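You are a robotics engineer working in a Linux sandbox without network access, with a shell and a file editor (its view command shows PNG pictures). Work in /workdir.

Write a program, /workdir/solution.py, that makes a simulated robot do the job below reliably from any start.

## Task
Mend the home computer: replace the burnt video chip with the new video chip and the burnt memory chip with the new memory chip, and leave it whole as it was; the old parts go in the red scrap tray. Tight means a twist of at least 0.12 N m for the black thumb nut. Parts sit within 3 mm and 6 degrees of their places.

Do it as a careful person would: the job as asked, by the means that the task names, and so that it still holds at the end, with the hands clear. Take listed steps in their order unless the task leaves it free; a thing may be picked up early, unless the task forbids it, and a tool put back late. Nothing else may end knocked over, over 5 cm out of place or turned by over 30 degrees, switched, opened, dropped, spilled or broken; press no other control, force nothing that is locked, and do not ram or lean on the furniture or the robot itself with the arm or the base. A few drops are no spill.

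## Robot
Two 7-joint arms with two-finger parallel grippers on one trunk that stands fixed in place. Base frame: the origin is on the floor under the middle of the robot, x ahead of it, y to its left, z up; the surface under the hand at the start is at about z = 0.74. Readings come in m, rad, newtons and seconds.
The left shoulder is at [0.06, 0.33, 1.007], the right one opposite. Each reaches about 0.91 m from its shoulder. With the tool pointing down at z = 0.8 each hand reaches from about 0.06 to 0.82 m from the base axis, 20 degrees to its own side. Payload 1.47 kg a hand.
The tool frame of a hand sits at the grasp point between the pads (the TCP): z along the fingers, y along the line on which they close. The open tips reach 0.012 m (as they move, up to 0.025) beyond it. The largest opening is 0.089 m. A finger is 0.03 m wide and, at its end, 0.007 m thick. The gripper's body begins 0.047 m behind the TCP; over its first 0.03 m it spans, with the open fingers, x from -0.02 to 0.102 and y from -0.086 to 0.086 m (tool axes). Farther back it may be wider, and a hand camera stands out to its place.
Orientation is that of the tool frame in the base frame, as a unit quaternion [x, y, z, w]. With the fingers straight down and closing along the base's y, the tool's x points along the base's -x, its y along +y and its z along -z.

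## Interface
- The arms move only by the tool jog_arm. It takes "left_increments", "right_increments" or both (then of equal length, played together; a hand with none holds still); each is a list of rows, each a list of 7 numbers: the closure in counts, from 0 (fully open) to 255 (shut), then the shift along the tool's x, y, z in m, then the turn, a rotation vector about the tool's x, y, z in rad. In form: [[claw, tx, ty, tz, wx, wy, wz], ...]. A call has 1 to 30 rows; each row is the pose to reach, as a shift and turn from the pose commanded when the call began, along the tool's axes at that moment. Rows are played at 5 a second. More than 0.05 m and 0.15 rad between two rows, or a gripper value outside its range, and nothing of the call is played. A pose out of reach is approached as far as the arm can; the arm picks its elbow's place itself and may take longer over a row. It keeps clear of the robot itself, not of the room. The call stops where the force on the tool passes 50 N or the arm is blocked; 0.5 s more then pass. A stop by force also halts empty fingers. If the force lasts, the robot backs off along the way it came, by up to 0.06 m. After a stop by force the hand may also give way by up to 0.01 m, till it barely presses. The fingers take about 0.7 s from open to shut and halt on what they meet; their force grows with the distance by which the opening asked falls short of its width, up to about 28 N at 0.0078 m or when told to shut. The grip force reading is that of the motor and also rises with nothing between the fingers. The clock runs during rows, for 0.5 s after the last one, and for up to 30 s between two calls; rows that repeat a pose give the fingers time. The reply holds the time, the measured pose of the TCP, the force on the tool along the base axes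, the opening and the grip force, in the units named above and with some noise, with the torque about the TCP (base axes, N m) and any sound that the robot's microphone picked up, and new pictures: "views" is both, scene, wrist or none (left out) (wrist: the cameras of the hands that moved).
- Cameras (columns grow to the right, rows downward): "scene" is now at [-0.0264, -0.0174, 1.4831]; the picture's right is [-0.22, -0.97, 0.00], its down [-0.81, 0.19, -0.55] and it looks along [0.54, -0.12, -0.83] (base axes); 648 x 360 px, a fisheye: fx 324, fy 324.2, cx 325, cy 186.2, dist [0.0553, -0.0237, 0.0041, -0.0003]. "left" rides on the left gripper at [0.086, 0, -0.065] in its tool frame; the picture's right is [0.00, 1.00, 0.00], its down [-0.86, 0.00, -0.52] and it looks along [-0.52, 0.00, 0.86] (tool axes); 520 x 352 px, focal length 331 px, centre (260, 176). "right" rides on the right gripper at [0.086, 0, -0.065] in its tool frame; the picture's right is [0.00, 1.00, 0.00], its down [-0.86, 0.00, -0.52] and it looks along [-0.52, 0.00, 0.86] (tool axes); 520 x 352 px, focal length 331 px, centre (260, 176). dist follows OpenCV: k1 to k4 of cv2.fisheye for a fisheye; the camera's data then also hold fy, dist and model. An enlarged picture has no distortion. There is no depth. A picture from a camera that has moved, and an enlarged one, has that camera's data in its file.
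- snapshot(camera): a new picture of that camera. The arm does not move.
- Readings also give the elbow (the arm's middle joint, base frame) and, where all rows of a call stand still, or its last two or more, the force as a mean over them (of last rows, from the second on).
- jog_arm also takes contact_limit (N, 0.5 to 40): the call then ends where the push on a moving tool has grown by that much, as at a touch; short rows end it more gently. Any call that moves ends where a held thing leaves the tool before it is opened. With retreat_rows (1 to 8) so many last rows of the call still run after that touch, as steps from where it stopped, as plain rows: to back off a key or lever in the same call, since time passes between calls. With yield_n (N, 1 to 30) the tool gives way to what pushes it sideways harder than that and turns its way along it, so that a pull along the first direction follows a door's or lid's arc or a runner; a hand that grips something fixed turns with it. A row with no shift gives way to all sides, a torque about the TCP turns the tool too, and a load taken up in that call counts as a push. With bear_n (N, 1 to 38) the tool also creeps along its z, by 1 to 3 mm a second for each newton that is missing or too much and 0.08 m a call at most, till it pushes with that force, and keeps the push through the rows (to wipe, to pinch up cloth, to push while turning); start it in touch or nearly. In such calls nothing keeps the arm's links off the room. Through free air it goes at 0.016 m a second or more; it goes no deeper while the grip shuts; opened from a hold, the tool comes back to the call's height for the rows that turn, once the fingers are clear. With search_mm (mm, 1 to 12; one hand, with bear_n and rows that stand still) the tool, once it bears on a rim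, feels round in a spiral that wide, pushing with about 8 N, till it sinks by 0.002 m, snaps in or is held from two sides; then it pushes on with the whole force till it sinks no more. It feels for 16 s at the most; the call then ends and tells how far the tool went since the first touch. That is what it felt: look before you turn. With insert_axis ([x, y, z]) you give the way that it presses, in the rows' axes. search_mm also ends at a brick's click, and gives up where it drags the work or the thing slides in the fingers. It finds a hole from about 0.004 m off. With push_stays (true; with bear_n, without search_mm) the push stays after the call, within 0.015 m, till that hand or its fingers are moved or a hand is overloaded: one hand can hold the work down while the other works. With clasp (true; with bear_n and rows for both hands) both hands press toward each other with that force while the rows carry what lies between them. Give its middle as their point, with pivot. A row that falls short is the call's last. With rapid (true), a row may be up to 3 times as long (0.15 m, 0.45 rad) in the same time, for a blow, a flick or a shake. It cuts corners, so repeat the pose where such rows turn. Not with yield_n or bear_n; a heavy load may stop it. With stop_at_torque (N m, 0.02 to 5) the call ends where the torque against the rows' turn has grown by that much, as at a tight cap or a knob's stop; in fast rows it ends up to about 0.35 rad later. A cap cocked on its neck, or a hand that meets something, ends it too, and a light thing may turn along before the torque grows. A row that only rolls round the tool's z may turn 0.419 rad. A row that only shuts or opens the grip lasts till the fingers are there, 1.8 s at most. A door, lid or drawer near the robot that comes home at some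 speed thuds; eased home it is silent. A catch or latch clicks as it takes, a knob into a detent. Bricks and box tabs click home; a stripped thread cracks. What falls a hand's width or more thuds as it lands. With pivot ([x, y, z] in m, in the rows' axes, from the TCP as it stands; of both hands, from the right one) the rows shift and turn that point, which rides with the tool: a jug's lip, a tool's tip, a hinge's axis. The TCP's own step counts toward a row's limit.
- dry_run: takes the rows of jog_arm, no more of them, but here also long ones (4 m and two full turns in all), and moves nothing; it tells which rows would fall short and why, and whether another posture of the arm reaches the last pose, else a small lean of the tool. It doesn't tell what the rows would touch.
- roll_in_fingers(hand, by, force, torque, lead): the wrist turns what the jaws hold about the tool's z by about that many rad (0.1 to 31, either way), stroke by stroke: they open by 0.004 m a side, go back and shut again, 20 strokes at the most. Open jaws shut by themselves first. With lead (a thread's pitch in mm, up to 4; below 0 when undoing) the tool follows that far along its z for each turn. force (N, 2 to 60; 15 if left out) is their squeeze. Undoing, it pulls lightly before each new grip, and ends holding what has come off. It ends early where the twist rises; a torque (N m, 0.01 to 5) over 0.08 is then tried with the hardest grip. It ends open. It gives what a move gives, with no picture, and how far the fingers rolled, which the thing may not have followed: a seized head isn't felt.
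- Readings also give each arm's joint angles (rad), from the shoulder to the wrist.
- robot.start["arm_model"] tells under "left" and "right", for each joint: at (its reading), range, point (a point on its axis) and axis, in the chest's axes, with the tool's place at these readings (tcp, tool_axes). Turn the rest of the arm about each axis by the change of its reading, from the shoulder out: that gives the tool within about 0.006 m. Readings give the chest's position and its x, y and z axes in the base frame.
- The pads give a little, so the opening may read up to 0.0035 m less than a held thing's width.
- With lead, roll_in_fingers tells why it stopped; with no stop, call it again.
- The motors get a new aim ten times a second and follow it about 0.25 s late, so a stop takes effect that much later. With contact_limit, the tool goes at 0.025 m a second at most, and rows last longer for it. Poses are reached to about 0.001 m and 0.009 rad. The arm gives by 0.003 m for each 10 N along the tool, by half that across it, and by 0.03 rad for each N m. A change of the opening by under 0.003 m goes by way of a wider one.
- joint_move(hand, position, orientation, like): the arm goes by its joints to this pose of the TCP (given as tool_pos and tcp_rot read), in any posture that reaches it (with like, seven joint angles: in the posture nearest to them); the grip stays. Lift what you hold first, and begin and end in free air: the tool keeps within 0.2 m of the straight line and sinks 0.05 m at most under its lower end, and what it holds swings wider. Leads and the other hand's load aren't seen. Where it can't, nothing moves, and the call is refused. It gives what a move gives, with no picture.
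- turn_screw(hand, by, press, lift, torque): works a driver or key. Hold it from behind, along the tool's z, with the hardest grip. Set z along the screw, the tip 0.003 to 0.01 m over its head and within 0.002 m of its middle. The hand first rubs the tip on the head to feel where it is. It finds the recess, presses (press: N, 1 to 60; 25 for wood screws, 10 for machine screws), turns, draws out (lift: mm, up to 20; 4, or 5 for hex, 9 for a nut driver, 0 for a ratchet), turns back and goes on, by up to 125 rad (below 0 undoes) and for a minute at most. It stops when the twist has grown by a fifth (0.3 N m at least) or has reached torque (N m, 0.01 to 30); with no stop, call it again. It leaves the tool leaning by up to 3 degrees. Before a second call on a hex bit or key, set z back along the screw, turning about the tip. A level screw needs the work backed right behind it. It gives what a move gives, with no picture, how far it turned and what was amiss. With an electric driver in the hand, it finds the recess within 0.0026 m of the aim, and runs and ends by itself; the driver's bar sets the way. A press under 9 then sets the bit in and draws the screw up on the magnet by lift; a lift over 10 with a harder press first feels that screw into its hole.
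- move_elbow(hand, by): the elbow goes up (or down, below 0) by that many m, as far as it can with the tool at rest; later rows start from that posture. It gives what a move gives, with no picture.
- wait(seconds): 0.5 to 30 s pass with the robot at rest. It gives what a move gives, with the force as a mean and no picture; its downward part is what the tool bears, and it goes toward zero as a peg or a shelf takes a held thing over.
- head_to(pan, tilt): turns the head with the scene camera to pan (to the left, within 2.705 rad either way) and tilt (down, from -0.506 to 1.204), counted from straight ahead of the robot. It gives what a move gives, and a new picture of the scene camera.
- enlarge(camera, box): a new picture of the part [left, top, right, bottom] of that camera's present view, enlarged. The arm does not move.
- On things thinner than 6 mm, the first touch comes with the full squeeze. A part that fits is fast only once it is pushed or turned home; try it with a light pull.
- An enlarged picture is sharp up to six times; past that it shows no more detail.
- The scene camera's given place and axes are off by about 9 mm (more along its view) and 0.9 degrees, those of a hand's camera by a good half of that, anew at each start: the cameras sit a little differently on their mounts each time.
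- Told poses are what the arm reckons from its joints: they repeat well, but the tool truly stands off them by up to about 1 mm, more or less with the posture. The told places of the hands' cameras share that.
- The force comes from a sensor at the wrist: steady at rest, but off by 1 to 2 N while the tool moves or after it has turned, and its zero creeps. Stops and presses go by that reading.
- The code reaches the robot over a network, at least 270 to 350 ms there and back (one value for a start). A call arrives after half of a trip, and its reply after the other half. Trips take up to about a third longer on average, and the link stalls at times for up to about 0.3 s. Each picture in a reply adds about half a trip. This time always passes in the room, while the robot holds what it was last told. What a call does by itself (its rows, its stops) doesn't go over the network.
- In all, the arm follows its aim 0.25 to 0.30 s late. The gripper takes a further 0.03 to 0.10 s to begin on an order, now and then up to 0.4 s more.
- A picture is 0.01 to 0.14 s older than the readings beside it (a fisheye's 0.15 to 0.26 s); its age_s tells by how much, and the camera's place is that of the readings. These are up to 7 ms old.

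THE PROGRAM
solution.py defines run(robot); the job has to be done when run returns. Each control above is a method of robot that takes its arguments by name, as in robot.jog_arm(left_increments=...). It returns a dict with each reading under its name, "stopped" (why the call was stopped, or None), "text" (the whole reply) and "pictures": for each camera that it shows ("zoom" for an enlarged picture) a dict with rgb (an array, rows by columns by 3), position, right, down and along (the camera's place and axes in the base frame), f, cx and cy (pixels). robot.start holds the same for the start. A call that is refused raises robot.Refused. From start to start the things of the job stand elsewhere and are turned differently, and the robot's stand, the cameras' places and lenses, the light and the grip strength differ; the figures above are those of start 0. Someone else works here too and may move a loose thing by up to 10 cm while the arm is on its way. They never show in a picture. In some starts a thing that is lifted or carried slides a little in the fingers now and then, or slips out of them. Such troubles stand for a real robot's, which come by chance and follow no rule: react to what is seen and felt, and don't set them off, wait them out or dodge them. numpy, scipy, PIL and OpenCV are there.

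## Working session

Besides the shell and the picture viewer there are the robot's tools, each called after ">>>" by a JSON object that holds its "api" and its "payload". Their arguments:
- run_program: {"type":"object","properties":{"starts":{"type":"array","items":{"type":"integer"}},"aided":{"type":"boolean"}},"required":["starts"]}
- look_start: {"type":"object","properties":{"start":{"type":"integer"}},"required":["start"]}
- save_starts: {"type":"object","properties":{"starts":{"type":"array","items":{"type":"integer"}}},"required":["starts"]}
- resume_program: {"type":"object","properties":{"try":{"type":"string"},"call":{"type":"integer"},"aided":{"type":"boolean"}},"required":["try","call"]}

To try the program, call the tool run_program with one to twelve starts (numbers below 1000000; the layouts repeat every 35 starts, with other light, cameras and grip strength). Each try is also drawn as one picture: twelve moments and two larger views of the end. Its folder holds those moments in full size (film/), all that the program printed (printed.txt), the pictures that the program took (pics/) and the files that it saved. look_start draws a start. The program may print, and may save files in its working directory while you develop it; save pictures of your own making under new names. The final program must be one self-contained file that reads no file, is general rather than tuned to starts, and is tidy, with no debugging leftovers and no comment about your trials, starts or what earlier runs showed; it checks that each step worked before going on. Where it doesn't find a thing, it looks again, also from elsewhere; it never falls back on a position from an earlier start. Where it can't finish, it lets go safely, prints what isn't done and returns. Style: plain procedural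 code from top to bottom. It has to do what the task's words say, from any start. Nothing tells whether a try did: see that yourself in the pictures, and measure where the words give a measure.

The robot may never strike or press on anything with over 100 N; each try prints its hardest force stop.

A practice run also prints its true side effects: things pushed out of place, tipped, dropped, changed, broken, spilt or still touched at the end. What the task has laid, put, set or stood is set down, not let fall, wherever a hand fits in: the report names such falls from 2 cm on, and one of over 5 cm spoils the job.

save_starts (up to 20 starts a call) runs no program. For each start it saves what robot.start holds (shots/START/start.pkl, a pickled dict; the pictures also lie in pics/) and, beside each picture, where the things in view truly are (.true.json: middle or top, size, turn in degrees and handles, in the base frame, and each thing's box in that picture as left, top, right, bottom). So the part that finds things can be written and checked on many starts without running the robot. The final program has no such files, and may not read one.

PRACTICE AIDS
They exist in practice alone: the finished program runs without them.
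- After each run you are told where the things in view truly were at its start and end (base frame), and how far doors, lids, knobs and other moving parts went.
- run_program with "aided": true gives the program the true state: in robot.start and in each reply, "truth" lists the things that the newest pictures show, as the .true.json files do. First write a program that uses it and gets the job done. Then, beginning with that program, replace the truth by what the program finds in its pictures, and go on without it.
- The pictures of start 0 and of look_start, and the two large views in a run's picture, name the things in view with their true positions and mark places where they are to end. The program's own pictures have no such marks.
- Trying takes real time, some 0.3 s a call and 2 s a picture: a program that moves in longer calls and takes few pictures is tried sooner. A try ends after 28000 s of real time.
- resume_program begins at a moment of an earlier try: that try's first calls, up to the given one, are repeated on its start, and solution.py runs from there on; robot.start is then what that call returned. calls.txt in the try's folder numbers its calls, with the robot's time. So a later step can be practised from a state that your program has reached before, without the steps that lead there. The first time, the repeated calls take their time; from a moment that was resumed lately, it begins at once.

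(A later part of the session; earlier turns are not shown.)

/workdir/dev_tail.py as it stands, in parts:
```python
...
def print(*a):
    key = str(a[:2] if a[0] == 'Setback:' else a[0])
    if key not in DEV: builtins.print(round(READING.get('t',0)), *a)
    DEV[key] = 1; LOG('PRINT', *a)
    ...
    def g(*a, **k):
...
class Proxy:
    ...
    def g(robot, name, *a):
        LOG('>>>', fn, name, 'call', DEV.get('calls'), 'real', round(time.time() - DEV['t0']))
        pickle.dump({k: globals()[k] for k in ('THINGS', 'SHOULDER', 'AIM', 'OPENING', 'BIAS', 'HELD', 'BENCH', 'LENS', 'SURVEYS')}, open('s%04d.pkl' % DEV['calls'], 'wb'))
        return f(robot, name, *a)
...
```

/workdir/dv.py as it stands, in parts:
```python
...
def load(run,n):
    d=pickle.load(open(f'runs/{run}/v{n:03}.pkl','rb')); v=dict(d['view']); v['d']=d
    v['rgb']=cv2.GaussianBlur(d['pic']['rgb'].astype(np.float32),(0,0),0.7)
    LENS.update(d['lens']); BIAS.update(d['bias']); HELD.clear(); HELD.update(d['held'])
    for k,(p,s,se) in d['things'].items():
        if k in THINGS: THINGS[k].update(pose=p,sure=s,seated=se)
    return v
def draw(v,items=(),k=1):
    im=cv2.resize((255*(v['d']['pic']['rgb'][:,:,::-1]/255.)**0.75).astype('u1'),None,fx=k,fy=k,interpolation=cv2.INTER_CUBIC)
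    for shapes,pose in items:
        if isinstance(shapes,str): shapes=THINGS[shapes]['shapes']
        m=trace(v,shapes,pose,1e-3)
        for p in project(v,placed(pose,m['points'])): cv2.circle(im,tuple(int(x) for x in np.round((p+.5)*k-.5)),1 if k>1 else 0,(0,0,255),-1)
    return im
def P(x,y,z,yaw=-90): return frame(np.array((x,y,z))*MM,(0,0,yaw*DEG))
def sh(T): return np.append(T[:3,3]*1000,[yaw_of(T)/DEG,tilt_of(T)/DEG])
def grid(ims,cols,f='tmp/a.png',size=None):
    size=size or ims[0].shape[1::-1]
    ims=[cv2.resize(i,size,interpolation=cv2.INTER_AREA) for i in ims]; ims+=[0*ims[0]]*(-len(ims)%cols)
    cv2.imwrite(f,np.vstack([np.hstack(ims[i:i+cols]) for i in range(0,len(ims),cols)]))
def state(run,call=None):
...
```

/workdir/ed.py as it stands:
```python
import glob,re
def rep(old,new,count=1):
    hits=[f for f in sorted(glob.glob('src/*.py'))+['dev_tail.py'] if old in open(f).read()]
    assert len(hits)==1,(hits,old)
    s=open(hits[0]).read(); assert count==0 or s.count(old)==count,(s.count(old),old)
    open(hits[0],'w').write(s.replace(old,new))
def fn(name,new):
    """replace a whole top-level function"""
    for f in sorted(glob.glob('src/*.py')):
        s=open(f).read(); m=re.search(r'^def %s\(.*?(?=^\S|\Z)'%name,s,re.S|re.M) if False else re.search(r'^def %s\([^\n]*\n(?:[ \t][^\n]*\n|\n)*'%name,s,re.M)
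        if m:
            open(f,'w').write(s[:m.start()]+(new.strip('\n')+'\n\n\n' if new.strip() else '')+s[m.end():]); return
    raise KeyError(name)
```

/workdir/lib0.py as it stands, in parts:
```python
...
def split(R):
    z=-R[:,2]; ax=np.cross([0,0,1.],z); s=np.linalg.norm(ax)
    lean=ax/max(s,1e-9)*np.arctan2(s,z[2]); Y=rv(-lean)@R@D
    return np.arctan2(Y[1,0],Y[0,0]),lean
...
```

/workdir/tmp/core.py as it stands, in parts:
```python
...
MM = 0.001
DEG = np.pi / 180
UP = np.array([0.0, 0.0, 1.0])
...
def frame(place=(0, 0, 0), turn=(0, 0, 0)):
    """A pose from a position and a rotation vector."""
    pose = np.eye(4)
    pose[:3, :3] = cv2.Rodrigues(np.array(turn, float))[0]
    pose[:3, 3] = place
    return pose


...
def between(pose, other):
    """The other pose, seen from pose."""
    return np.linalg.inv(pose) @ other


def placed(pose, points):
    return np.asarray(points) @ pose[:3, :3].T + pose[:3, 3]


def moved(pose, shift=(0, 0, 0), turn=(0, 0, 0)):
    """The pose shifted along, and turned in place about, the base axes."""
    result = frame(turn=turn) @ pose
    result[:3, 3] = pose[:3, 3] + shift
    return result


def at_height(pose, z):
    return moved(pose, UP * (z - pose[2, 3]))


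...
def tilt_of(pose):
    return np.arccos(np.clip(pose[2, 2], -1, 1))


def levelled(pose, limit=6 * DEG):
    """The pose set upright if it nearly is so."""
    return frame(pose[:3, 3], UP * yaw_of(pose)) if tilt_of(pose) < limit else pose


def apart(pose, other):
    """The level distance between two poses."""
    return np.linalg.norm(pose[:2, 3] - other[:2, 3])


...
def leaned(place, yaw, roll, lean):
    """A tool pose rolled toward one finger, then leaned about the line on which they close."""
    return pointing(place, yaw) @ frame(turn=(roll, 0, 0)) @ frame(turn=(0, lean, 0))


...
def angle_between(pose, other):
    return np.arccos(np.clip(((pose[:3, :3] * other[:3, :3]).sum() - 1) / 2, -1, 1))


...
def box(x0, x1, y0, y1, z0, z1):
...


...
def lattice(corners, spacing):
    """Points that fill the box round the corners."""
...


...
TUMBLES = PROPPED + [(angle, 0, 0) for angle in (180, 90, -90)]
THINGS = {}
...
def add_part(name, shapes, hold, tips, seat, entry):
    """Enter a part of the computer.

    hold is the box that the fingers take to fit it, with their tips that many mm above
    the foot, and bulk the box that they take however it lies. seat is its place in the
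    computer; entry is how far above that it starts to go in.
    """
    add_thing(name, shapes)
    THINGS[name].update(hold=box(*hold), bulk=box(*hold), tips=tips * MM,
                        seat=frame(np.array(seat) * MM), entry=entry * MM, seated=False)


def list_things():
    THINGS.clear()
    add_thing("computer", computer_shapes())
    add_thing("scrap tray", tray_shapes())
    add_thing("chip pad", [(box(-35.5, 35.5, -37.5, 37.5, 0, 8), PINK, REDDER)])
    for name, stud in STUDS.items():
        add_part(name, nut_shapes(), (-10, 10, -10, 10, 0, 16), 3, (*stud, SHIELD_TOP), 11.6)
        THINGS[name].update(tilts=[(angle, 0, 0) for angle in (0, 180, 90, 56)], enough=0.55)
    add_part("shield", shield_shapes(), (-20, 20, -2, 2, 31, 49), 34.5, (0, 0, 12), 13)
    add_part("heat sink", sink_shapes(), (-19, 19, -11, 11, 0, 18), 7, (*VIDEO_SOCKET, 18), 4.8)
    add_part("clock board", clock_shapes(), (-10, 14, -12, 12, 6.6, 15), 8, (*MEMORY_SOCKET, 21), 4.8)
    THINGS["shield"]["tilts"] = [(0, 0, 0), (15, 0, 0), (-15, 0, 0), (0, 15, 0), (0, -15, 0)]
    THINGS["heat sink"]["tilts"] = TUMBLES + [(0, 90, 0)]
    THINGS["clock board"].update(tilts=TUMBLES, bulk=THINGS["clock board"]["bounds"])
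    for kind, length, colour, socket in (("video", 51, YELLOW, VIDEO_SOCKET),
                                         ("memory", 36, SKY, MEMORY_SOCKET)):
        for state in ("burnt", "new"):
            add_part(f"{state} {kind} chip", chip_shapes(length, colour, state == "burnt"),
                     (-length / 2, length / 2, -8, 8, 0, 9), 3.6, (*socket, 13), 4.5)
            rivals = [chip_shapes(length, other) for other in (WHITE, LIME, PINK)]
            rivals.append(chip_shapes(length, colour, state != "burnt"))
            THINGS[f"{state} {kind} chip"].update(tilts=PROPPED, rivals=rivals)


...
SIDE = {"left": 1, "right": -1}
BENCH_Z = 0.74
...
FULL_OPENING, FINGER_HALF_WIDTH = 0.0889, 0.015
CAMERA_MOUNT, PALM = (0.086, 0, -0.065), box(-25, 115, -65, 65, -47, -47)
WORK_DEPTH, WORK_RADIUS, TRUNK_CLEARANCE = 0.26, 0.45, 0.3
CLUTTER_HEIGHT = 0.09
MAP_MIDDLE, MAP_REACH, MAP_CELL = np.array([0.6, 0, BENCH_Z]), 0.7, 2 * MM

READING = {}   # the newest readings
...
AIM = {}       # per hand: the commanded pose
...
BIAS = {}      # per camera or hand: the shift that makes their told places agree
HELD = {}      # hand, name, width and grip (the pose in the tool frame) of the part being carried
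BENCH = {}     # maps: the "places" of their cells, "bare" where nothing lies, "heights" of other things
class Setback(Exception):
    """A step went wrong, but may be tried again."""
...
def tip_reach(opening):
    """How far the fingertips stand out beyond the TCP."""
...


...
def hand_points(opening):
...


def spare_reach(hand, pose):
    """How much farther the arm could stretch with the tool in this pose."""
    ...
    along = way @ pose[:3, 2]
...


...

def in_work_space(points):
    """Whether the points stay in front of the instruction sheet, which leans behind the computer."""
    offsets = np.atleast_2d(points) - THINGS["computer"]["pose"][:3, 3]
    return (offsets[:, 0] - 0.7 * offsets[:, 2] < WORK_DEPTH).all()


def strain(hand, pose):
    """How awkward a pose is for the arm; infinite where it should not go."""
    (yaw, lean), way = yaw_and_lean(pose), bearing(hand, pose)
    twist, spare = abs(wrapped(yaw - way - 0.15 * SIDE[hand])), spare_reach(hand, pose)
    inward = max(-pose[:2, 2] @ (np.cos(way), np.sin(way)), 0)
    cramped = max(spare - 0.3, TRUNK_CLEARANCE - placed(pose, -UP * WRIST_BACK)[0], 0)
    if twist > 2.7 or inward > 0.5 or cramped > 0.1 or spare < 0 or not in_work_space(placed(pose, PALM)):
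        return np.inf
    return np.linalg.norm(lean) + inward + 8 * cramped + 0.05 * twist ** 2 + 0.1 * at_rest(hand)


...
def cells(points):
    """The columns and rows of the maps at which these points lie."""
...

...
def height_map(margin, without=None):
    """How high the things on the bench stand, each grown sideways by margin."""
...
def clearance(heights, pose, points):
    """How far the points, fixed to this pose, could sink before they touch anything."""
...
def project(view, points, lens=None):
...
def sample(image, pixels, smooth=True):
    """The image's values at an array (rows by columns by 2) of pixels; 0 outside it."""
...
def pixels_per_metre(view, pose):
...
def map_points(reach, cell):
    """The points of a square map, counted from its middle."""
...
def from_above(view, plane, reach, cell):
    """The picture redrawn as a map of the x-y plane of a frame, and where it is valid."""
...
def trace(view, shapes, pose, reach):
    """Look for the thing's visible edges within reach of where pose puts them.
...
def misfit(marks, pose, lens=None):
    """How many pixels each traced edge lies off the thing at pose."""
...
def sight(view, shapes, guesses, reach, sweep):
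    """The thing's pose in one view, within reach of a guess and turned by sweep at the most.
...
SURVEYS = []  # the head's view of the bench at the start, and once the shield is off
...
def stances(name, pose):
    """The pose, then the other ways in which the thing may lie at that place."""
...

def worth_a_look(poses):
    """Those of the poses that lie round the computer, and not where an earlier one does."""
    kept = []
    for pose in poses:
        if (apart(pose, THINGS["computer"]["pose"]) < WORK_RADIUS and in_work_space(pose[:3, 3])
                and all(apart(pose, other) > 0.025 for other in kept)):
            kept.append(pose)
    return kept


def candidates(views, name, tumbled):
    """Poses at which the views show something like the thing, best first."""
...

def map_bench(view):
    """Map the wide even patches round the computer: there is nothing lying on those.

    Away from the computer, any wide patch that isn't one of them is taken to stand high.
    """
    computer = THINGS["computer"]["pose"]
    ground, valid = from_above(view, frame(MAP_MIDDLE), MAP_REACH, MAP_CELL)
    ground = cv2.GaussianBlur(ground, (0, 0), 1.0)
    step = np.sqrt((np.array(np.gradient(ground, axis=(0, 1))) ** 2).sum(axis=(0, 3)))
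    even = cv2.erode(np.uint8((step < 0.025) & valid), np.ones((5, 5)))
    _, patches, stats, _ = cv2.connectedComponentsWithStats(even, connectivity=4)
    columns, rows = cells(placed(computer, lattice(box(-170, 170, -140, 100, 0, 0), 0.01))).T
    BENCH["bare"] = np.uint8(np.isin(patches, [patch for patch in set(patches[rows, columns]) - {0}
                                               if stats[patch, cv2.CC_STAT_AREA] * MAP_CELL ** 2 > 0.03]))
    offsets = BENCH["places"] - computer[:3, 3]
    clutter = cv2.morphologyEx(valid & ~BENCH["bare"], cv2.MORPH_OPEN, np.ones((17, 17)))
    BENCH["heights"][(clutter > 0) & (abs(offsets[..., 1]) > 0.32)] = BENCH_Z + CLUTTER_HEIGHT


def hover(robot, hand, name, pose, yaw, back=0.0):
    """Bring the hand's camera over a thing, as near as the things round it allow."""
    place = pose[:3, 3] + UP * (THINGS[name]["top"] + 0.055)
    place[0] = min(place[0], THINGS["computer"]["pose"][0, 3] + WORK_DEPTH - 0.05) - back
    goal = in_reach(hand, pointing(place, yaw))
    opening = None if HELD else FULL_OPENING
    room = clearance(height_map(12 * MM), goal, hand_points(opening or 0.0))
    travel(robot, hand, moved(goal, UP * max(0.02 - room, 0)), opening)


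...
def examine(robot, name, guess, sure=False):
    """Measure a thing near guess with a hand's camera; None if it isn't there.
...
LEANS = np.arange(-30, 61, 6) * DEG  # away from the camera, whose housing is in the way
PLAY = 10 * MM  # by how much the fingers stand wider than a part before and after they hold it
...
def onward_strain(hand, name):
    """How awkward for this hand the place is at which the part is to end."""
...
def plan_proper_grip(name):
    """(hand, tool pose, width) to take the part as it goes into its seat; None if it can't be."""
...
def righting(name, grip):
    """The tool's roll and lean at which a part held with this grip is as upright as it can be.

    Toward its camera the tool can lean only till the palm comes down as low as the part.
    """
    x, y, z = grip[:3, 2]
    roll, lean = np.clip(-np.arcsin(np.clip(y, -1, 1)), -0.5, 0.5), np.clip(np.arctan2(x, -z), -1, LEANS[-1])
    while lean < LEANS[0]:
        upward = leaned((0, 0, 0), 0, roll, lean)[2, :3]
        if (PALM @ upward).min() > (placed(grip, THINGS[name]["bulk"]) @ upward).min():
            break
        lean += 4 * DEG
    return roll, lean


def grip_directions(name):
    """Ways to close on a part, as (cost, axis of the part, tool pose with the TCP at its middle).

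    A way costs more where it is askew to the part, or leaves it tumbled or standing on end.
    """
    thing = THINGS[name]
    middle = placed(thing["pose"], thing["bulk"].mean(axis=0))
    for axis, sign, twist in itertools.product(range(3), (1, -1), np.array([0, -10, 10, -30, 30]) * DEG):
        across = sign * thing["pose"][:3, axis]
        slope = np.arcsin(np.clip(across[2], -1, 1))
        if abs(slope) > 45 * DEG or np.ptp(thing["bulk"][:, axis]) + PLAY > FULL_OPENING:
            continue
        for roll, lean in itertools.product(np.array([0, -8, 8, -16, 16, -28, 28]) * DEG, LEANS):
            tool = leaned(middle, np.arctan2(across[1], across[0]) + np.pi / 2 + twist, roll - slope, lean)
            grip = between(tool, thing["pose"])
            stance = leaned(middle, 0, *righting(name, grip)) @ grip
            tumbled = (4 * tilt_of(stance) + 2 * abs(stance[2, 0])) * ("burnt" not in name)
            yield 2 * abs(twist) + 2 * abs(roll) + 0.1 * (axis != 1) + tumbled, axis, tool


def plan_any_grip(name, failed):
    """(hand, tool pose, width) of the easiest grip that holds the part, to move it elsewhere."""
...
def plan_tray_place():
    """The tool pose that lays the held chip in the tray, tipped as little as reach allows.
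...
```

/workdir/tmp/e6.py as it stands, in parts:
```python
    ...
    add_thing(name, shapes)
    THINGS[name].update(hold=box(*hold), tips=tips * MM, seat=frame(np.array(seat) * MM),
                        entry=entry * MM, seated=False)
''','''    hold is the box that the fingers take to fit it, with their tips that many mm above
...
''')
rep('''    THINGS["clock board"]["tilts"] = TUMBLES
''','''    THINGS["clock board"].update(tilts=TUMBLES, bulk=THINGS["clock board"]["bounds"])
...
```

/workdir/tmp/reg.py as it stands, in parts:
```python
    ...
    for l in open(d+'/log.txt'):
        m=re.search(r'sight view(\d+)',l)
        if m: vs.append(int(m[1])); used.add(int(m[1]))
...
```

```bash
cd /workdir && cat > tmp/p2.py <<'EOF'
from ed import *
fn('in_work_space','')
rep(''' or spare < 0 or not in_work_space(placed(pose, PALM)):''',''' or spare < 0:''')
rep('''WORK_DEPTH, WORK_RADIUS, TRUNK_CLEARANCE = 0.26, 0.45, 0.3
CLUTTER_HEIGHT = 0.09
''','''FARTHEST_LOOKOUT, WORK_RADIUS, TRUNK_CLEARANCE = 0.86, 0.45, 0.3
CLUTTER_ASIDE, CLUTTER_HEIGHT = 0.32, 0.09
SHEET_BEHIND, SHEET_SLOPE = 0.265, 1.4  # instruction sheets lean on the wall behind the computer
''')
fn('worth_a_look','''
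def worth_a_look(poses):
    """Those of the poses that lie in the open round the computer, and not where an earlier one does."""
    kept = []
    for pose in poses:
        if (apart(pose, THINGS["computer"]["pose"]) < WORK_RADIUS
                and clearance(BENCH["heights"], frame(pose[:3, 3]), [UP * 0.01]) > 0
                and all(apart(pose, other) > 0.025 for other in kept)):
            kept.append(pose)
    return kept
''')
fn('map_bench','''
def map_bench(view):
    """Map the wide even patches round the computer: there is nothing lying on those.

    Well beside or behind the computer, any wide patch that isn't one of them is taken to stand high.
    """
    offsets = BENCH["places"] - THINGS["computer"]["pose"][:3, 3]
    ground, valid = from_above(view, frame(MAP_MIDDLE), MAP_REACH, MAP_CELL)
    ground = cv2.GaussianBlur(ground, (0, 0), 1.0)
    step = np.sqrt((np.array(np.gradient(ground, axis=(0, 1))) ** 2).sum(axis=(0, 3)))
    even = cv2.erode(np.uint8((step < 0.025) & valid), np.ones((5, 5)))
    _, patches, stats, _ = cv2.connectedComponentsWithStats(even, connectivity=4)
    near = set(patches[np.linalg.norm(offsets, axis=2) < CLUTTER_ASIDE]) - {0}
    wide = [patch for patch in near if stats[patch, cv2.CC_STAT_AREA] * MAP_CELL ** 2 > 0.03]
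    BENCH["bare"] = np.uint8(np.isin(patches, wide))
    clutter = cv2.morphologyEx(valid & ~BENCH["bare"], cv2.MORPH_OPEN, np.ones((17, 17)))
    BENCH["heights"] = np.float32(BENCH_Z + clutter * np.maximum(
        CLUTTER_HEIGHT * (abs(offsets[..., 1]) > CLUTTER_ASIDE), SHEET_SLOPE * (offsets[..., 0] - SHEET_BEHIND)))
''')
rep('''min(place[0], THINGS["computer"]["pose"][0, 3] + WORK_DEPTH - 0.05) - back''','''min(place[0], FARTHEST_LOOKOUT) - back''')
EOF
PYTHONPATH=. python3 tmp/p2.py; cat tmp/o1.py; cat > tmp/l2.py <<'EOF'
exec(open('dv.py').read())
ims=[]
for r in sorted(glob.glob('runs/020_*'))+sorted(glob.glob('runs/019_*')):
    r=r.split('/')[1]; state(r); v=SURVEYS[0]; c=THINGS['computer']['pose']; map_bench(v)
    pts=map_points(MAP_REACH,MAP_CELL)+MAP_MIDDLE
    im=sample(v['rgb'],project(v,pts))[:,:,::-1].copy()*0.8
    im[...,2]+=70*(BENCH['heights']>BENCH_Z+1e-4); im[...,1]+=40*BENCH['bare']
    im=np.clip(im*1.3,0,255).astype('u1')
    x,y=cells(c[None,:3,3])[0]
    ims.append(np.ascontiguousarray(im[y-250:y+280,x-180:x+250].transpose(1,0,2)[::-1,::-1]))
grid(ims,6,size=(240,195))
t=time.process_time(); height_map(0.012); print(time.process_time()-t)
EOF
python3 tmp/l2.py
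```

```text
exec(open('dv.py').read())
for run in ('016_start0','016_start19','016_start10','016_start33'):
    fs=sorted(glob.glob(f'runs/{run}/s*.pkl'))
    names=[l.split()[2:-4] for l in open(f'runs/{run}/log.txt') if '>>>' in l]
    seen=set()
    for f,n in zip(fs,names):
        name=' '.join(n[1:])
        if 'chip' not in name or name in seen: continue
        seen.add(name)
        state(run,int(f[-8:-4]))
        t=time.time(); p=plan_proper_grip(name)
        print(run,name,None if p is None else (p[0],sh(p[1]),p[2]),'%.1f'%(time.time()-t))
        if p and 'burnt' in name:
            hand,tool,w=p; AIM[hand]=tool
            HELD.update(hand=hand,name=name,grip=between(tool,THINGS[name]['pose']),width=w,proper=True); READING[hand+'_opening']=w
            t=time.time()
            try: q=plan_tray_place(); print('   tray',sh(q),sh(between(THINGS['scrap tray']['pose'],q@HELD['grip'])),'%.1f'%(time.time()-t))
            except Setback as e: print('  ',e)
0.012965230000000272
```

View /workdir/tmp/a.png

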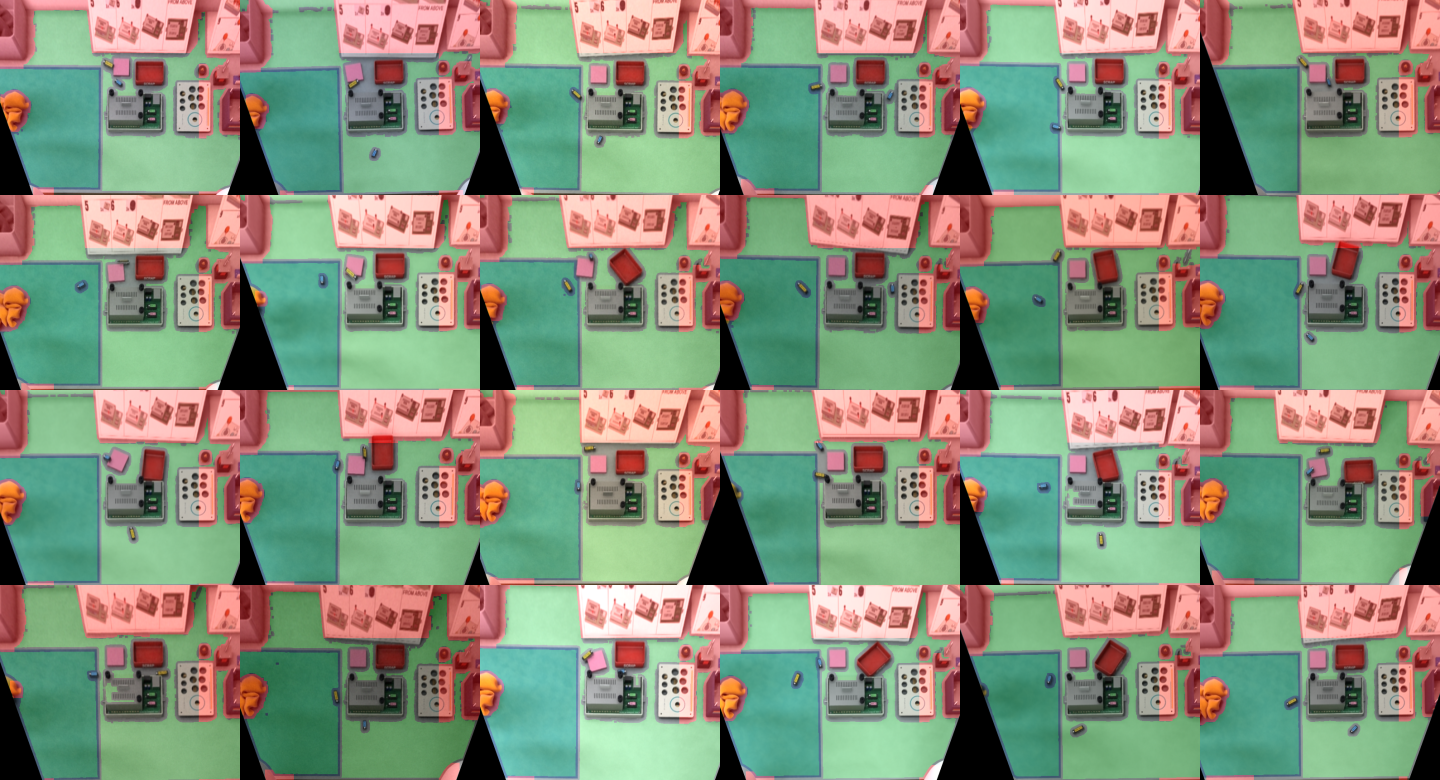

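```bash
cd /workdir && cat > tmp/o8.py <<'EOF'
exec(open('dv.py').read())
import multiprocessing as mp, json
cv2.setNumThreads(1)
runs={}
for r in sorted(glob.glob('runs/0[12]*_*')):
    fs=sorted(glob.glob(r+'/s*.pkl'))
    if len(fs)>5: runs[int(r.split('start')[1])%35]=(r.split('/')[1],int(fs[5][-8:-4]))
def one(l):
    if l not in runs: return '%d no run'%l
    state(*runs[l])
    if not SURVEYS:
        v=load(runs[l][0],2); state(*runs[l]); v['told']=moved(v['told'],BIAS['scene']); SURVEYS.append(v)
    map_bench(SURVEYS[0]); out='%d %s'%(l,runs[l][0])
    for name in ('new video chip','new memory chip','burnt video chip','burnt memory chip'):
        HELD.clear()
        if THINGS[name]['pose'] is None: out+=' | unseen'; continue
        if 'burnt' in name: THINGS['heat sink']['pose']=THINGS['clock board']['pose']=THINGS['shield']['pose']=None
        p=plan_proper_grip(name); kind='proper'
        try:
            if not p: p=plan_any_grip(name,[]); kind='any%.0f'%(180-tilt_of(p[1])/DEG)
            hand,tool,w=p; AIM[hand]=tool
            if 'burnt' in name:
                HELD.update(hand=hand,name=name,grip=between(tool,THINGS[name]['pose']),width=w,proper=True); READING[hand+'_opening']=w
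                q=plan_tray_place(); kind='tray%.0f'%(180-tilt_of(q)/DEG); THINGS[name]['pose']=at_height(levelled(q@HELD['grip'],9),0.744)
            else: kind+=' dx%.0f'%((THINGS[name]['pose']-THINGS['computer']['pose'])[0,3]*1000)
        except Setback as e: kind='!!! '+str(e)
        out+=' | '+kind
    return out
if __name__=='__main__':
    with mp.Pool(2) as P_:
        for r in P_.imap(one,range(35),1): print(r,flush=True)
EOF
python3 tmp/o8.py; for r in 38 39 43 40; do grep -n -B3 -m1 "no grip" runs/020_start$r/log.txt | cut -c1-220; done
```

```text
0 019_start0 | proper dx-138 | !!! no grip reaches the new memory chip | tray35 | tray28
1 019_start36 | proper dx-166 | proper dx67 | tray21 | tray35
2 020_start37 | any60 dx208 | proper dx128 | tray7 | tray14
3 020_start38 | any12 dx120 | proper dx-181 | tray0 | tray0
4 020_start39 | proper dx77 | proper dx-122 | tray14 | tray14
5 020_start40 | proper dx110 | proper dx72 | tray0 | tray0
6 019_start41 | any18 dx224 | any30 dx135 | tray0 | tray0
7 020_start42 | any12 dx123 | proper dx-67 | tray35 | tray21
8 020_start43 | proper dx218 | any12 dx132 | tray7 | tray7
9 020_start44 | proper dx-365 | proper dx95 | tray7 | tray7
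10 019_start10 | any42 dx214 | proper dx160 | tray21 | tray35
11 020_start46 | !!! no grip reaches the new video chip | proper dx118 | tray28 | tray35
12 019_start47 | any12 dx103 | proper dx99 | tray35 | tray28
13 020_start48 | proper dx92 | any36 dx225 | tray0 | tray7
14 020_start49 | proper dx83 | proper dx79 | tray14 | tray14
15 020_start50 | any36 dx221 | proper dx30 | tray28 | tray35
16 020_start51 | proper dx77 | proper dx-134 | tray21 | tray28
17 019_start52 | proper dx3 | proper dx-121 | tray0 | tray0
18 no run
19 019_start19 | any42 dx232 | proper dx69 | tray7 | tray7
20 016_start20 | any36 dx236 | proper dx105 | tray14 | tray21
21 019_start56 | any60 dx182 | !!! no grip reaches the new memory chip | tray42 | tray21
22 no run
23 016_start23 | any12 dx181 | proper dx-18 | tray21 | tray21
24 012_start24 | proper dx-145 | proper dx-131 | tray0 | tray0
25 019_start60 | proper dx78 | proper dx149 | tray0 | tray0
26 no run
27 no run
28 no run
29 019_start64 | proper dx-143 | proper dx77 | tray14 | tray28
30 no run
31 no run
32 019_start67 | proper dx-22 | proper dx-141 | tray14 | tray14
33 019_start33 | proper dx117 | any54 dx244 | tray28 | tray35
34 no run
61- 412.1  combine [view15 view16] [..] [(546.1 75.1 764.7 y77.9 t15.2) (546.2 75.3 764.7 y77.8 t15.1)] (546.2 75.3 764.7 y77.8 t15.1) [0.0100 0.0100 0.0100 0.3000] -> (546.1 75.3 764.4 y77.8 t15.1) 0.96/0.76 0.96/0.73 
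62- 412.1  examine shield (548.8 76.9 752.0 y-89.8 t0.0) False -> (546.1 75.3 764.4 y77.8 t15.1) T[[546  80 789] y-102.0 t15 z[0.744, 0.835]] cpu6.0
63- 412.1  plan_proper_grip shield -> None  
64: 412.1  PRINT Setback: no grip reaches the shield
270-1422.5  combine [view92 view93] [..] [(597.7 152.8 757.6 y91.0 t14.3) (597.8 152.8 757.5 y91.0 t14.5)] (597.8 152.8 757.5 y91.0 t14.5) [0.0100 0.0100 0.0100 0.3000] -> (597.7 152.8 757.4 y91.0 t14.2) 0.95/0.80 0.97/0
271-1422.5  examine shield (568.9 186.7 740.0 y-89.8 t0.0) False -> (597.7 152.8 757.4 y91.0 t14.2) T[[597 157 782] y-89.0 t14 z[0.74, 0.824]] cpu4.1
272-1422.5  plan_proper_grip shield -> None  
273:1422.5  PRINT Setback: no grip reaches the shield
75- 472.9  combine [view22 view23] [..] [(483.4 54.1 760.3 y-85.0 t20.4) (483.9 53.8 760.8 y-85.1 t20.7)] (483.9 53.8 760.8 y-85.1 t20.7) [0.0100 0.0100 0.0100 0.3000] -> (483.7 53.8 760.7 y-85.2 t20.5) 0.95/0.84 0.96/0.
76- 472.9  examine shield (508.6 59.0 752.0 y-90.0 t0.0) False -> (483.7 53.8 760.7 y-85.2 t20.5) T[[475  53 784] y-85.0 t20 z[0.74, 0.827]] cpu8.4
77- 472.9  plan_proper_grip shield -> None  
78: 472.9  PRINT Setback: no grip reaches the shield
121- 677.5  combine [view35 view36] [..] [(539.9 -26.0 760.2 y-90.2 t38.5) (540.0 -26.2 760.8 y-90.1 t38.3)] (540.0 -26.2 760.8 y-90.1 t38.3) [0.0100 0.0100 0.0100 0.3000] -> (539.9 -26.1 760.5 y-90.1 t38.5) 0.79/0.83 0.
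122- 677.5  examine clock board (531.1 -25.8 762.0 y-89.9 t0.0) False -> (539.9 -26.1 760.5 y-90.1 t38.5) T[[544 -26 767] y-90.0 t38 z[0.751, 0.782]] cpu9.3
123- 677.5  plan_proper_grip clock board -> None  
124: 677.5  PRINT Setback: no grip reaches the clock board
```

```bash
cd /workdir && cat >> dv.py <<'EOF'
def replay(run,n,name,guess=None,pins=False):
    """examine() on the saved views n, n+1 with the state of that moment"""
    t=pickle.load(open(f'runs/{run}/v{n:03}.pkl','rb'))['t']
    calls=[int(l.split()[-3]) for l in open(f'runs/{run}/log.txt') if '>>>' in l and float(l.split()[0])<=t]
    state(run,calls[-1]); map_bench(SURVEYS[0])
    vs=[load(run,n+k) for k in range(3 if pins else 2)]; load(run,n); it=iter(vs); g=globals()
    g['hover']=lambda *a,**k:None; g['look']=lambda *a,**k:next(it); g['hand_for']=lambda p:vs[0]['camera']
    r=(examine_pins if pins else examine)(None,name,THINGS[name]['pose'] if guess is None else guess)
    if r is not None: THINGS[name].update(pose=r,sure=True)
    return r,vs
EOF
cat > tmp/o9.py <<'EOF'
exec(open('dv.py').read())
import re
def plan(name):
    p=plan_proper_grip(name)
    if p: return 'proper'
    try: h,tool,w=plan_any_grip(name,[]); return '%s %s w%.0f'%(h,sh(tool),w*1000)
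    except Setback as e: return e
for run,name in (('019_start0','new memory chip'),('020_start46','new video chip'),('019_start56','new memory chip'),('019_start56','new video chip'),('020_start37','new video chip')):
    L=open(f'runs/{run}/log.txt').read().split('\n')
    i=next(i for i,l in enumerate(L) if 'plan_proper_grip '+name in l)
    n=int([m for l in L[:i] for m in re.findall(r'view(\d+)',l)][-1])
    t=float(L[i].split()[0]); calls=[int(l.split()[-3]) for l in L[:i] if '>>>' in l]
    state(run,calls[-1]); map_bench(SURVEYS[0]); load(run,n)
    print(run,name,sh(THINGS[name]['pose']),plan(name),'\n   was',L[i][:90],L[i+1][:120])
for run,n,name in (('020_start38',15,'shield'),('020_start39',92,'shield'),('020_start43',22,'shield'),('020_start40',35,'clock board')):
    r,_=replay(run,n,name); print(run,name,r is not None and (sh(r),plan(name)))
EOF
python3 tmp/o9.py
```

```text
019_start0 new memory chip [ 853.68   97.88  745.94 -133.33   19.88] left [842.07  97.76 776.76  48.4  141.81] w16 
   was  802.7  plan_proper_grip new memory chip -> None    802.7  plan_any_grip new memory chip [..] -> [left (842.1 97.8 776.9 y48.4 t-38.2) 0.0160]  
020_start46 new video chip [809.51 183.75 747.02  55.99  23.58] left [804.24 181.27 772.73 -37.56 158.99] w51 
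   was  756.4  plan_proper_grip new video chip -> None    756.4  plan_any_grip new video chip [..] -> [left (805.4 184.1 771.1 y-34.8 t-12.4) 0.0510]  
019_start56 new memory chip [677.33 -65.85 740.    -2.5    0.  ] no grip reaches the new memory chip 
   was  951.1  plan_proper_grip new memory chip -> None    951.1  plan_any_grip new memory chip [..] -> [right (771.2 -50.9 767.8 y3.5 t-12.0) 0.0360]  
019_start56 new video chip [831.03  95.53 748.   129.86   0.  ] left [828.96  98.   778.14 -50.14 150.  ] w16 
   was  555.3  plan_proper_grip new video chip -> None    555.3  plan_any_grip new video chip [..] -> [left (828.9 97.8 778.1 y-50.2 t-30.0) 0.0160]  
020_start37 new video chip [ 835.6    98.58  744.36 -119.22   24.04] left [833.64 101.27 774.41 -28.04 155.86] w51 
   was  610.5  plan_proper_grip new video chip -> None    610.5  plan_any_grip new video chip [..] -> [left (833.7 101.3 774.4 y-28.1 t-24.1) 0.0510]  
020_start38 shield (array([546.13,  75.31, 764.42,  77.84,  15.06]), 'left [ 544.41   82.95  822.74 -102.    167.61] w4')
020_start39 shield (array([597.73, 152.84, 757.44,  90.96,  14.21]), 'left [597.76 162.67 817.17 -89.09 179.82] w4')
020_start43 shield (array([483.73,  53.77, 760.74, -85.15,  20.53]), 'left [469.73  52.83 818.8    4.85 179.76] w40')
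020_start40 clock board (array([539.91, -26.11, 760.46, -90.14,  38.5 ]), Setback('no grip reaches the clock board'))
```

```bash
cd /workdir && cat > tmp/p3.py <<'EOF'
from ed import *
rep('''    THINGS[name].update(hold=box(*hold), bulk=box(*hold), tips=tips * MM,
                        seat=frame(np.array(seat) * MM), entry=entry * MM, seated=False)''','''    THINGS[name].update(hold=box(*hold), tips=tips * MM, seat=frame(np.array(seat) * MM),
                        entry=entry * MM, seated=False)''')
rep('''    the foot, and bulk the box that they take however it lies. seat is its place in the
    computer; entry is how far above that it starts to go in.''','''    the foot. seat is its place in the computer; entry is how far above that it starts to go in.''')
rep('''    THINGS["clock board"].update(tilts=TUMBLES, bulk=THINGS["clock board"]["bounds"])''','''    THINGS["clock board"]["tilts"] = TUMBLES''')
rep('''placed(grip, THINGS[name]["bulk"])''','''placed(grip, THINGS[name]["bounds"])''')
fn('grip_directions','''
def grip_directions(name, body):
    """Ways to close on a box of a part, as (cost, axis of the part, tool pose with the TCP at its middle).

    A way costs more where it is askew, above all to a thin box, or leaves the part tumbled or on end.
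    """
    pose, sizes = THINGS[name]["pose"], np.ptp(body, axis=0)
    middle = placed(pose, body.mean(axis=0))
    for axis, sign, twist in itertools.product(range(3), (1, -1), np.array([0, -10, 10, -30, 30]) * DEG):
        across = sign * pose[:3, axis]
        slope = np.arcsin(np.clip(across[2], -1, 1))
        if abs(slope) > 45 * DEG or sizes[axis] + PLAY > FULL_OPENING:
            continue
        for roll, lean in itertools.product(np.array([0, -8, 8, -16, 16, -28, 28]) * DEG, LEANS):
            tool = leaned(middle, np.arctan2(across[1], across[0]) + np.pi / 2 + twist, roll - slope, lean)
            grip = between(tool, pose)
            stance = leaned(middle, 0, *righting(name, grip)) @ grip
            askew = (abs(twist) + abs(roll)) * max(2, 0.03 / sizes[axis])
            tumbled = (4 * tilt_of(stance) + 2 * abs(stance[2, 0])) * ("burnt" not in name)
            yield askew + tumbled + 0.1 * (axis != 1), axis, tool
''')
fn('plan_any_grip','''
def easiest_grip(name, body, failed):
    """(cost, plan) of the easiest firm grip on a box of the part that is unlike the failed ones."""
    pose = THINGS[name]["pose"]
    with_part, without_part = height_map(2 * MM), height_map(2 * MM, name)
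    sizes, solid = np.ptp(body, axis=0), lattice(body, MM)
    height = np.ptp(placed(pose, solid)[:, 2])
    hands = [(hand_points(size + PLAY), hand_points(size)) for size in sizes]
    pads = [lattice(box(-15, 15, 0, 0, -20, 0), 2 * MM) + UP * tip_reach(size) for size in sizes]
    faces = [[placed(pose, solid[solid[:, axis] == end]) for end in set(body[:, axis])] for axis in range(3)]
    onward = {hand: onward_strain(hand, name) if name.startswith("burnt") else 0 for hand in SIDE}
    plans = []
    for cost, axis, tool in grip_directions(name, body):
        lows = pads[axis] @ tool[2, :3]
        tool = tool @ frame(-pads[axis][lows < lows.min() + sizes.min()].mean(axis=0))
        cost += sum(np.exp(-3 * angle_between(between(pose, tool), old)) for old in failed)
        for hand in SIDE:
            effort, sideways = cost + strain(hand, tool) + onward[hand], np.cross(UP, tool[:3, 1])
            plans += [(effort + 25 * abs(aside), hand, axis, moved(tool, sideways * aside))
                      for aside in np.array([0, -6, 6, -12, 12, -18, 18]) * MM if effort < np.inf]
    best = (np.inf, None)
    for cost, hand, axis, tool in sorted(plans, key=first):
        if cost > best[0]:
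            break
        rise = UP - tool[2, 1] * tool[:3, 1]
        tool = moved(tool, -rise * height / 2)
        for _ in range(3):
            room = min(clearance(with_part, tool, hands[axis][0]), clearance(without_part, tool, hands[axis][1]))
            tool = moved(tool, rise / rise[2] * max(MM - room, 0))
        touching = [placed(np.linalg.inv(tool), face) for face in faces[axis]]
        area = min(((abs(face[:, 0]) < FINGER_HALF_WIDTH) & (face[:, 2] < tip_reach(sizes[axis]))).sum()
                   for face in touching) * MM ** 2
        firmness = area / np.delete(sizes, axis).min() ** 2
        if room > 0 and firmness > 0.35 and spare_reach(hand, tool) > 0:
            best = min(best, (cost + 3 * max(0.8 - firmness, 0), (hand, tool, sizes[axis])), key=first)
    return best


def plan_any_grip(name, failed):
    """(hand, tool pose, width) to take the part by its hold or as a whole, to move it elsewhere."""
    thing = THINGS[name]
    bodies = [thing["hold"]] + [thing["bounds"]] * (not np.allclose(thing["hold"], thing["bounds"]))
    _, plan = min((easiest_grip(name, body, failed) for body in bodies), key=first)
    if plan is None:
        thing["sure"] = False
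        raise Setback(f"no grip reaches the {name}")
    return plan
''')
EOF
PYTHONPATH=. python3 tmp/p3.py; python3 tmp/o9.py | tail -4; python3 - <<'EOF'
exec(open('dv.py').read())
print({n:np.allclose(t['hold'],t['bounds']) for n,t in THINGS.items() if 'hold' in t})
EOF
grep -n "view114\|view115" -A2 runs/020_start44/log.txt | cut -c1-330 | head; grep -n "view65\|view66" -A2 runs/020_start42/log.txt | cut -c1-330|head
```

```text
019_start56 new video chip [831.03  95.53 748.   129.86   0.  ] left [828.96  98.   778.14 -50.14 150.  ] w16 
   was  555.3  plan_proper_grip new video chip -> None    555.3  plan_any_grip new video chip [..] -> [left (828.9 97.8 778.1 y-50.2 t-30.0) 0.0160]  
020_start37 new video chip [ 835.6    98.58  744.36 -119.22   24.04] left [833.64 101.27 774.41 -28.04 155.86] w51 
   was  610.5  plan_proper_grip new video chip -> None    610.5  plan_any_grip new video chip [..] -> [left (833.7 101.3 774.4 y-28.1 t-24.1) 0.0510]  
{'far left nut': True, 'far right nut': True, 'near nut': True, 'shield': False, 'heat sink': True, 'clock board': False, 'burnt video chip': True, 'new video chip': True, 'burnt memory chip': True, 'new memory chip': True}
263:1561.3  sight view114 [..] [(563.2 -25.0 752.0 y0.0 t0.0) (560.3 -25.0 769.9 y0.0 t24.0) (566.2 -25.0 769.9 y0.0 t24.0) (563.2 -21.5 758.8 y0.0 t29.0)] 0.0300 3.1416 -> (553.7 -12.6 773.3 y-94.2 t85.6) sup 0.41 like 0.71 cpu3.0
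264:1568.9  sight view115 [..] [(553.7 -12.6 773.3 y-94.2 t85.6)] 0.0200 0.2618 -> (555.2 -12.0 766.6 y-92.9 t78.4) sup 0.35 like 0.41 
265-1568.9  examine clock board (563.2 -25.0 752.0 y0.0 t0.0) False -> None T[[555 -18 766] y-95.0 t110 z[0.749, 0.782]] cpu3.4
266-1574.0  sight view116 [..] [(475.6 203.2 772.0 y0.0 t0.0) (472.7 203.2 789.9 y0.0 t24.0) (478.6 203.2 789.9 y0.0 t24.0) (475.6 206.7 778.8 y0.0 t29.0)] 0.0300 3.1416 -> (492.5 182.6 769.1 y175.7 t13.6) sup 0.16 like 0.68 cpu3.0
211:1090.8  sight view65 [..] [(594.7 26.9 752.0 y0.0 t0.0) (591.7 26.9 769.9 y0.0 t24.0) (597.6 26.9 769.9 y0.0 t24.0) (594.7 30.4 758.8 y0.0 t29.0)] 0.0300 3.1416 -> (589.0 31.1 768.4 y-52.0 t-2.1) sup 0.64 like 0.79 cpu3.4
212:1099.5  sight view66 [..] [(589.0 31.1 768.4 y-52.0 t-2.1)] 0.0200 0.2618 -> (588.6 29.3 771.6 y-50.7 t-4.9) sup 0.57 like 0.77 
213:1099.5  combine [view65 view66] [..] [(589.0 31.1 768.4 y-52.0 t-2.1) (588.6 29.3 771.6 y-50.7 t-4.9)] (588.6 29.3 771.6 y-50.7 t-4.9) [0.0100 0.0100 0.0100 0.3000] -> (588.7 29.7 771.0 y-51.4 t-4.0) 0.44/0.78 0.41/0.78 
214-1099.5  examine clock board (594.7 26.9 752.0 y0.0 t0.0) False -> None T[[590  27 765] y-51.0 t174 z[0.753, 0.777]] cpu9.9
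215-1109.4  sight view67 [..] [(592.0 146.4 740.0 y0.0 t0.0) (589.1 146.4 757.9 y0.0 t24.0) (595.0 146.4 757.9 y0.0 t24.0) (592.0 149.9 746.8 y0.0 t29.0)] 0.0300 3.1416 -> (625.2 147.1 751.1 y179.2 t-23.8) sup 0.19 like 0.87 cpu3.3src/b_robot.py:56: RuntimeWarning: invalid value encountered in sqrt
  return np.sqrt(0.055 ** 2 - (opening / 2 - 0.009) ** 2) - 0.030
Traceback (most recent call last):
  File "/workdir/tmp/o9.py", line 16, in <module>
    r,_=replay(run,n,name); print(run,name,r is not None and (sh(r),plan(name)))
                                                                    ~~~~^^^^^^
  File "/workdir/tmp/o9.py", line 6, in plan
    try: h,tool,w=plan_any_grip(name,[]); return '%s %s w%.0f'%(h,sh(tool),w*1000)
                  ~~~~~~~~~~~~~^^^^^^^^^
  File "src/e_handling.py", line 124, in plan_any_grip
    _, plan = min((easiest_grip(name, body, failed) for body in bodies), key=first)
              ~~~^^^^^^^^^^^^^^^^^^^^^^^^^^^^^^^^^^^^^^^^^^^^^^^^^^^^^^^^^^^^^^^^^^
  File "src/e_handling.py", line 124, in <genexpr>
    _, plan = min((easiest_grip(name, body, failed) for body in bodies), key=first)
                   ~~~~~~~~~~~~^^^^^^^^^^^^^^^^^^^^
  File "src/e_handling.py", line 89, in easiest_grip
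    hands = [(hand_points(size + PLAY), hand_points(size)) for size in sizes]
              ~~~~~~~~~~~^^^^^^^^^^^^^
  File "src/b_robot.py", line 67, in hand_points
    return np.vstack([lattice(block, 8 * MM) for block in blocks])
                      ~~~~~~~^^^^^^^^^^^^^^^
  File "src/a_models.py", line 120, in lattice
    sides = [np.linspace(low, high, int(np.ceil((high - low) / spacing)) + 1)
                                    ~~~^^^^^^^^^^^^^^^^^^^^^^^^^^^^^^^^^
ValueError: cannot convert float NaN to integer
```

```bash
cd /workdir && cat > tmp/p4.py <<'EOF'
from ed import *
rep('''(opening / 2 - 0.009) ** 2)''','''(min(opening, FULL_OPENING) / 2 - 0.009) ** 2)''')
EOF
PYTHONPATH=. python3 tmp/p4.py; python3 tmp/o9.py | tail -4
cat >> dv.py <<'EOF'
def draw2(v,shapes,pose,k=1):
    im=draw(v,(),k); m=trace(v,shapes,pose,1.2e-3)
    ok=(abs(misfit(m,pose))<max(1.0,0.4*MM*pixels_per_metre(v,pose)))&(m['strength']>5)
    for p,o,s in zip(project(v,placed(pose,m['points'])),ok,m['strength']): cv2.circle(im,tuple(int(x) for x in np.round((p+.5)*k-.5)),1,(0,255,0) if o else (0,0,255) if s>5 else (0,255,255),-1)
    return im
EOF
cat > tmp/q3.py <<'EOF'
exec(open('dv.py').read())
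ims=[]; name='clock board'; shapes=THINGS[name]['shapes']
for run,n,g in (('020_start44',114,P(563.2,-25,752,0)),('020_start42',65,P(594.7,26.9,752,0))):
    v=load(run,n); p=sight(v,shapes,stances(name,g),0.03,np.pi); ims.append(draw2(v,shapes,p)); print(v['rgb'].shape,pixels_per_metre(v,p))
    v=load(run,n+1); p=sight(v,shapes,[p],0.02,15*DEG); ims.append(draw2(v,shapes,p))
grid(ims,2)
EOF
python3 tmp/q3.py
```

```text
020_start38 shield (array([546.13,  75.31, 764.42,  77.84,  15.06]), 'left [ 544.41   82.95  822.74 -102.    167.61] w4')
020_start39 shield (array([597.73, 152.84, 757.44,  90.96,  14.21]), 'left [597.76 162.67 817.17 -89.09 179.82] w4')
020_start43 shield (array([483.73,  53.77, 760.74, -85.15,  20.53]), 'left [469.73  52.83 818.8    4.85 179.76] w40')
020_start40 clock board (array([539.91, -26.11, 760.46, -90.14,  38.5 ]), 'left [548.52 -28.19 797.22  -0.12 168.  ] w24')
(352, 520, 3) 3680.8421926150613
(352, 520, 3) 3381.4157673910245
```

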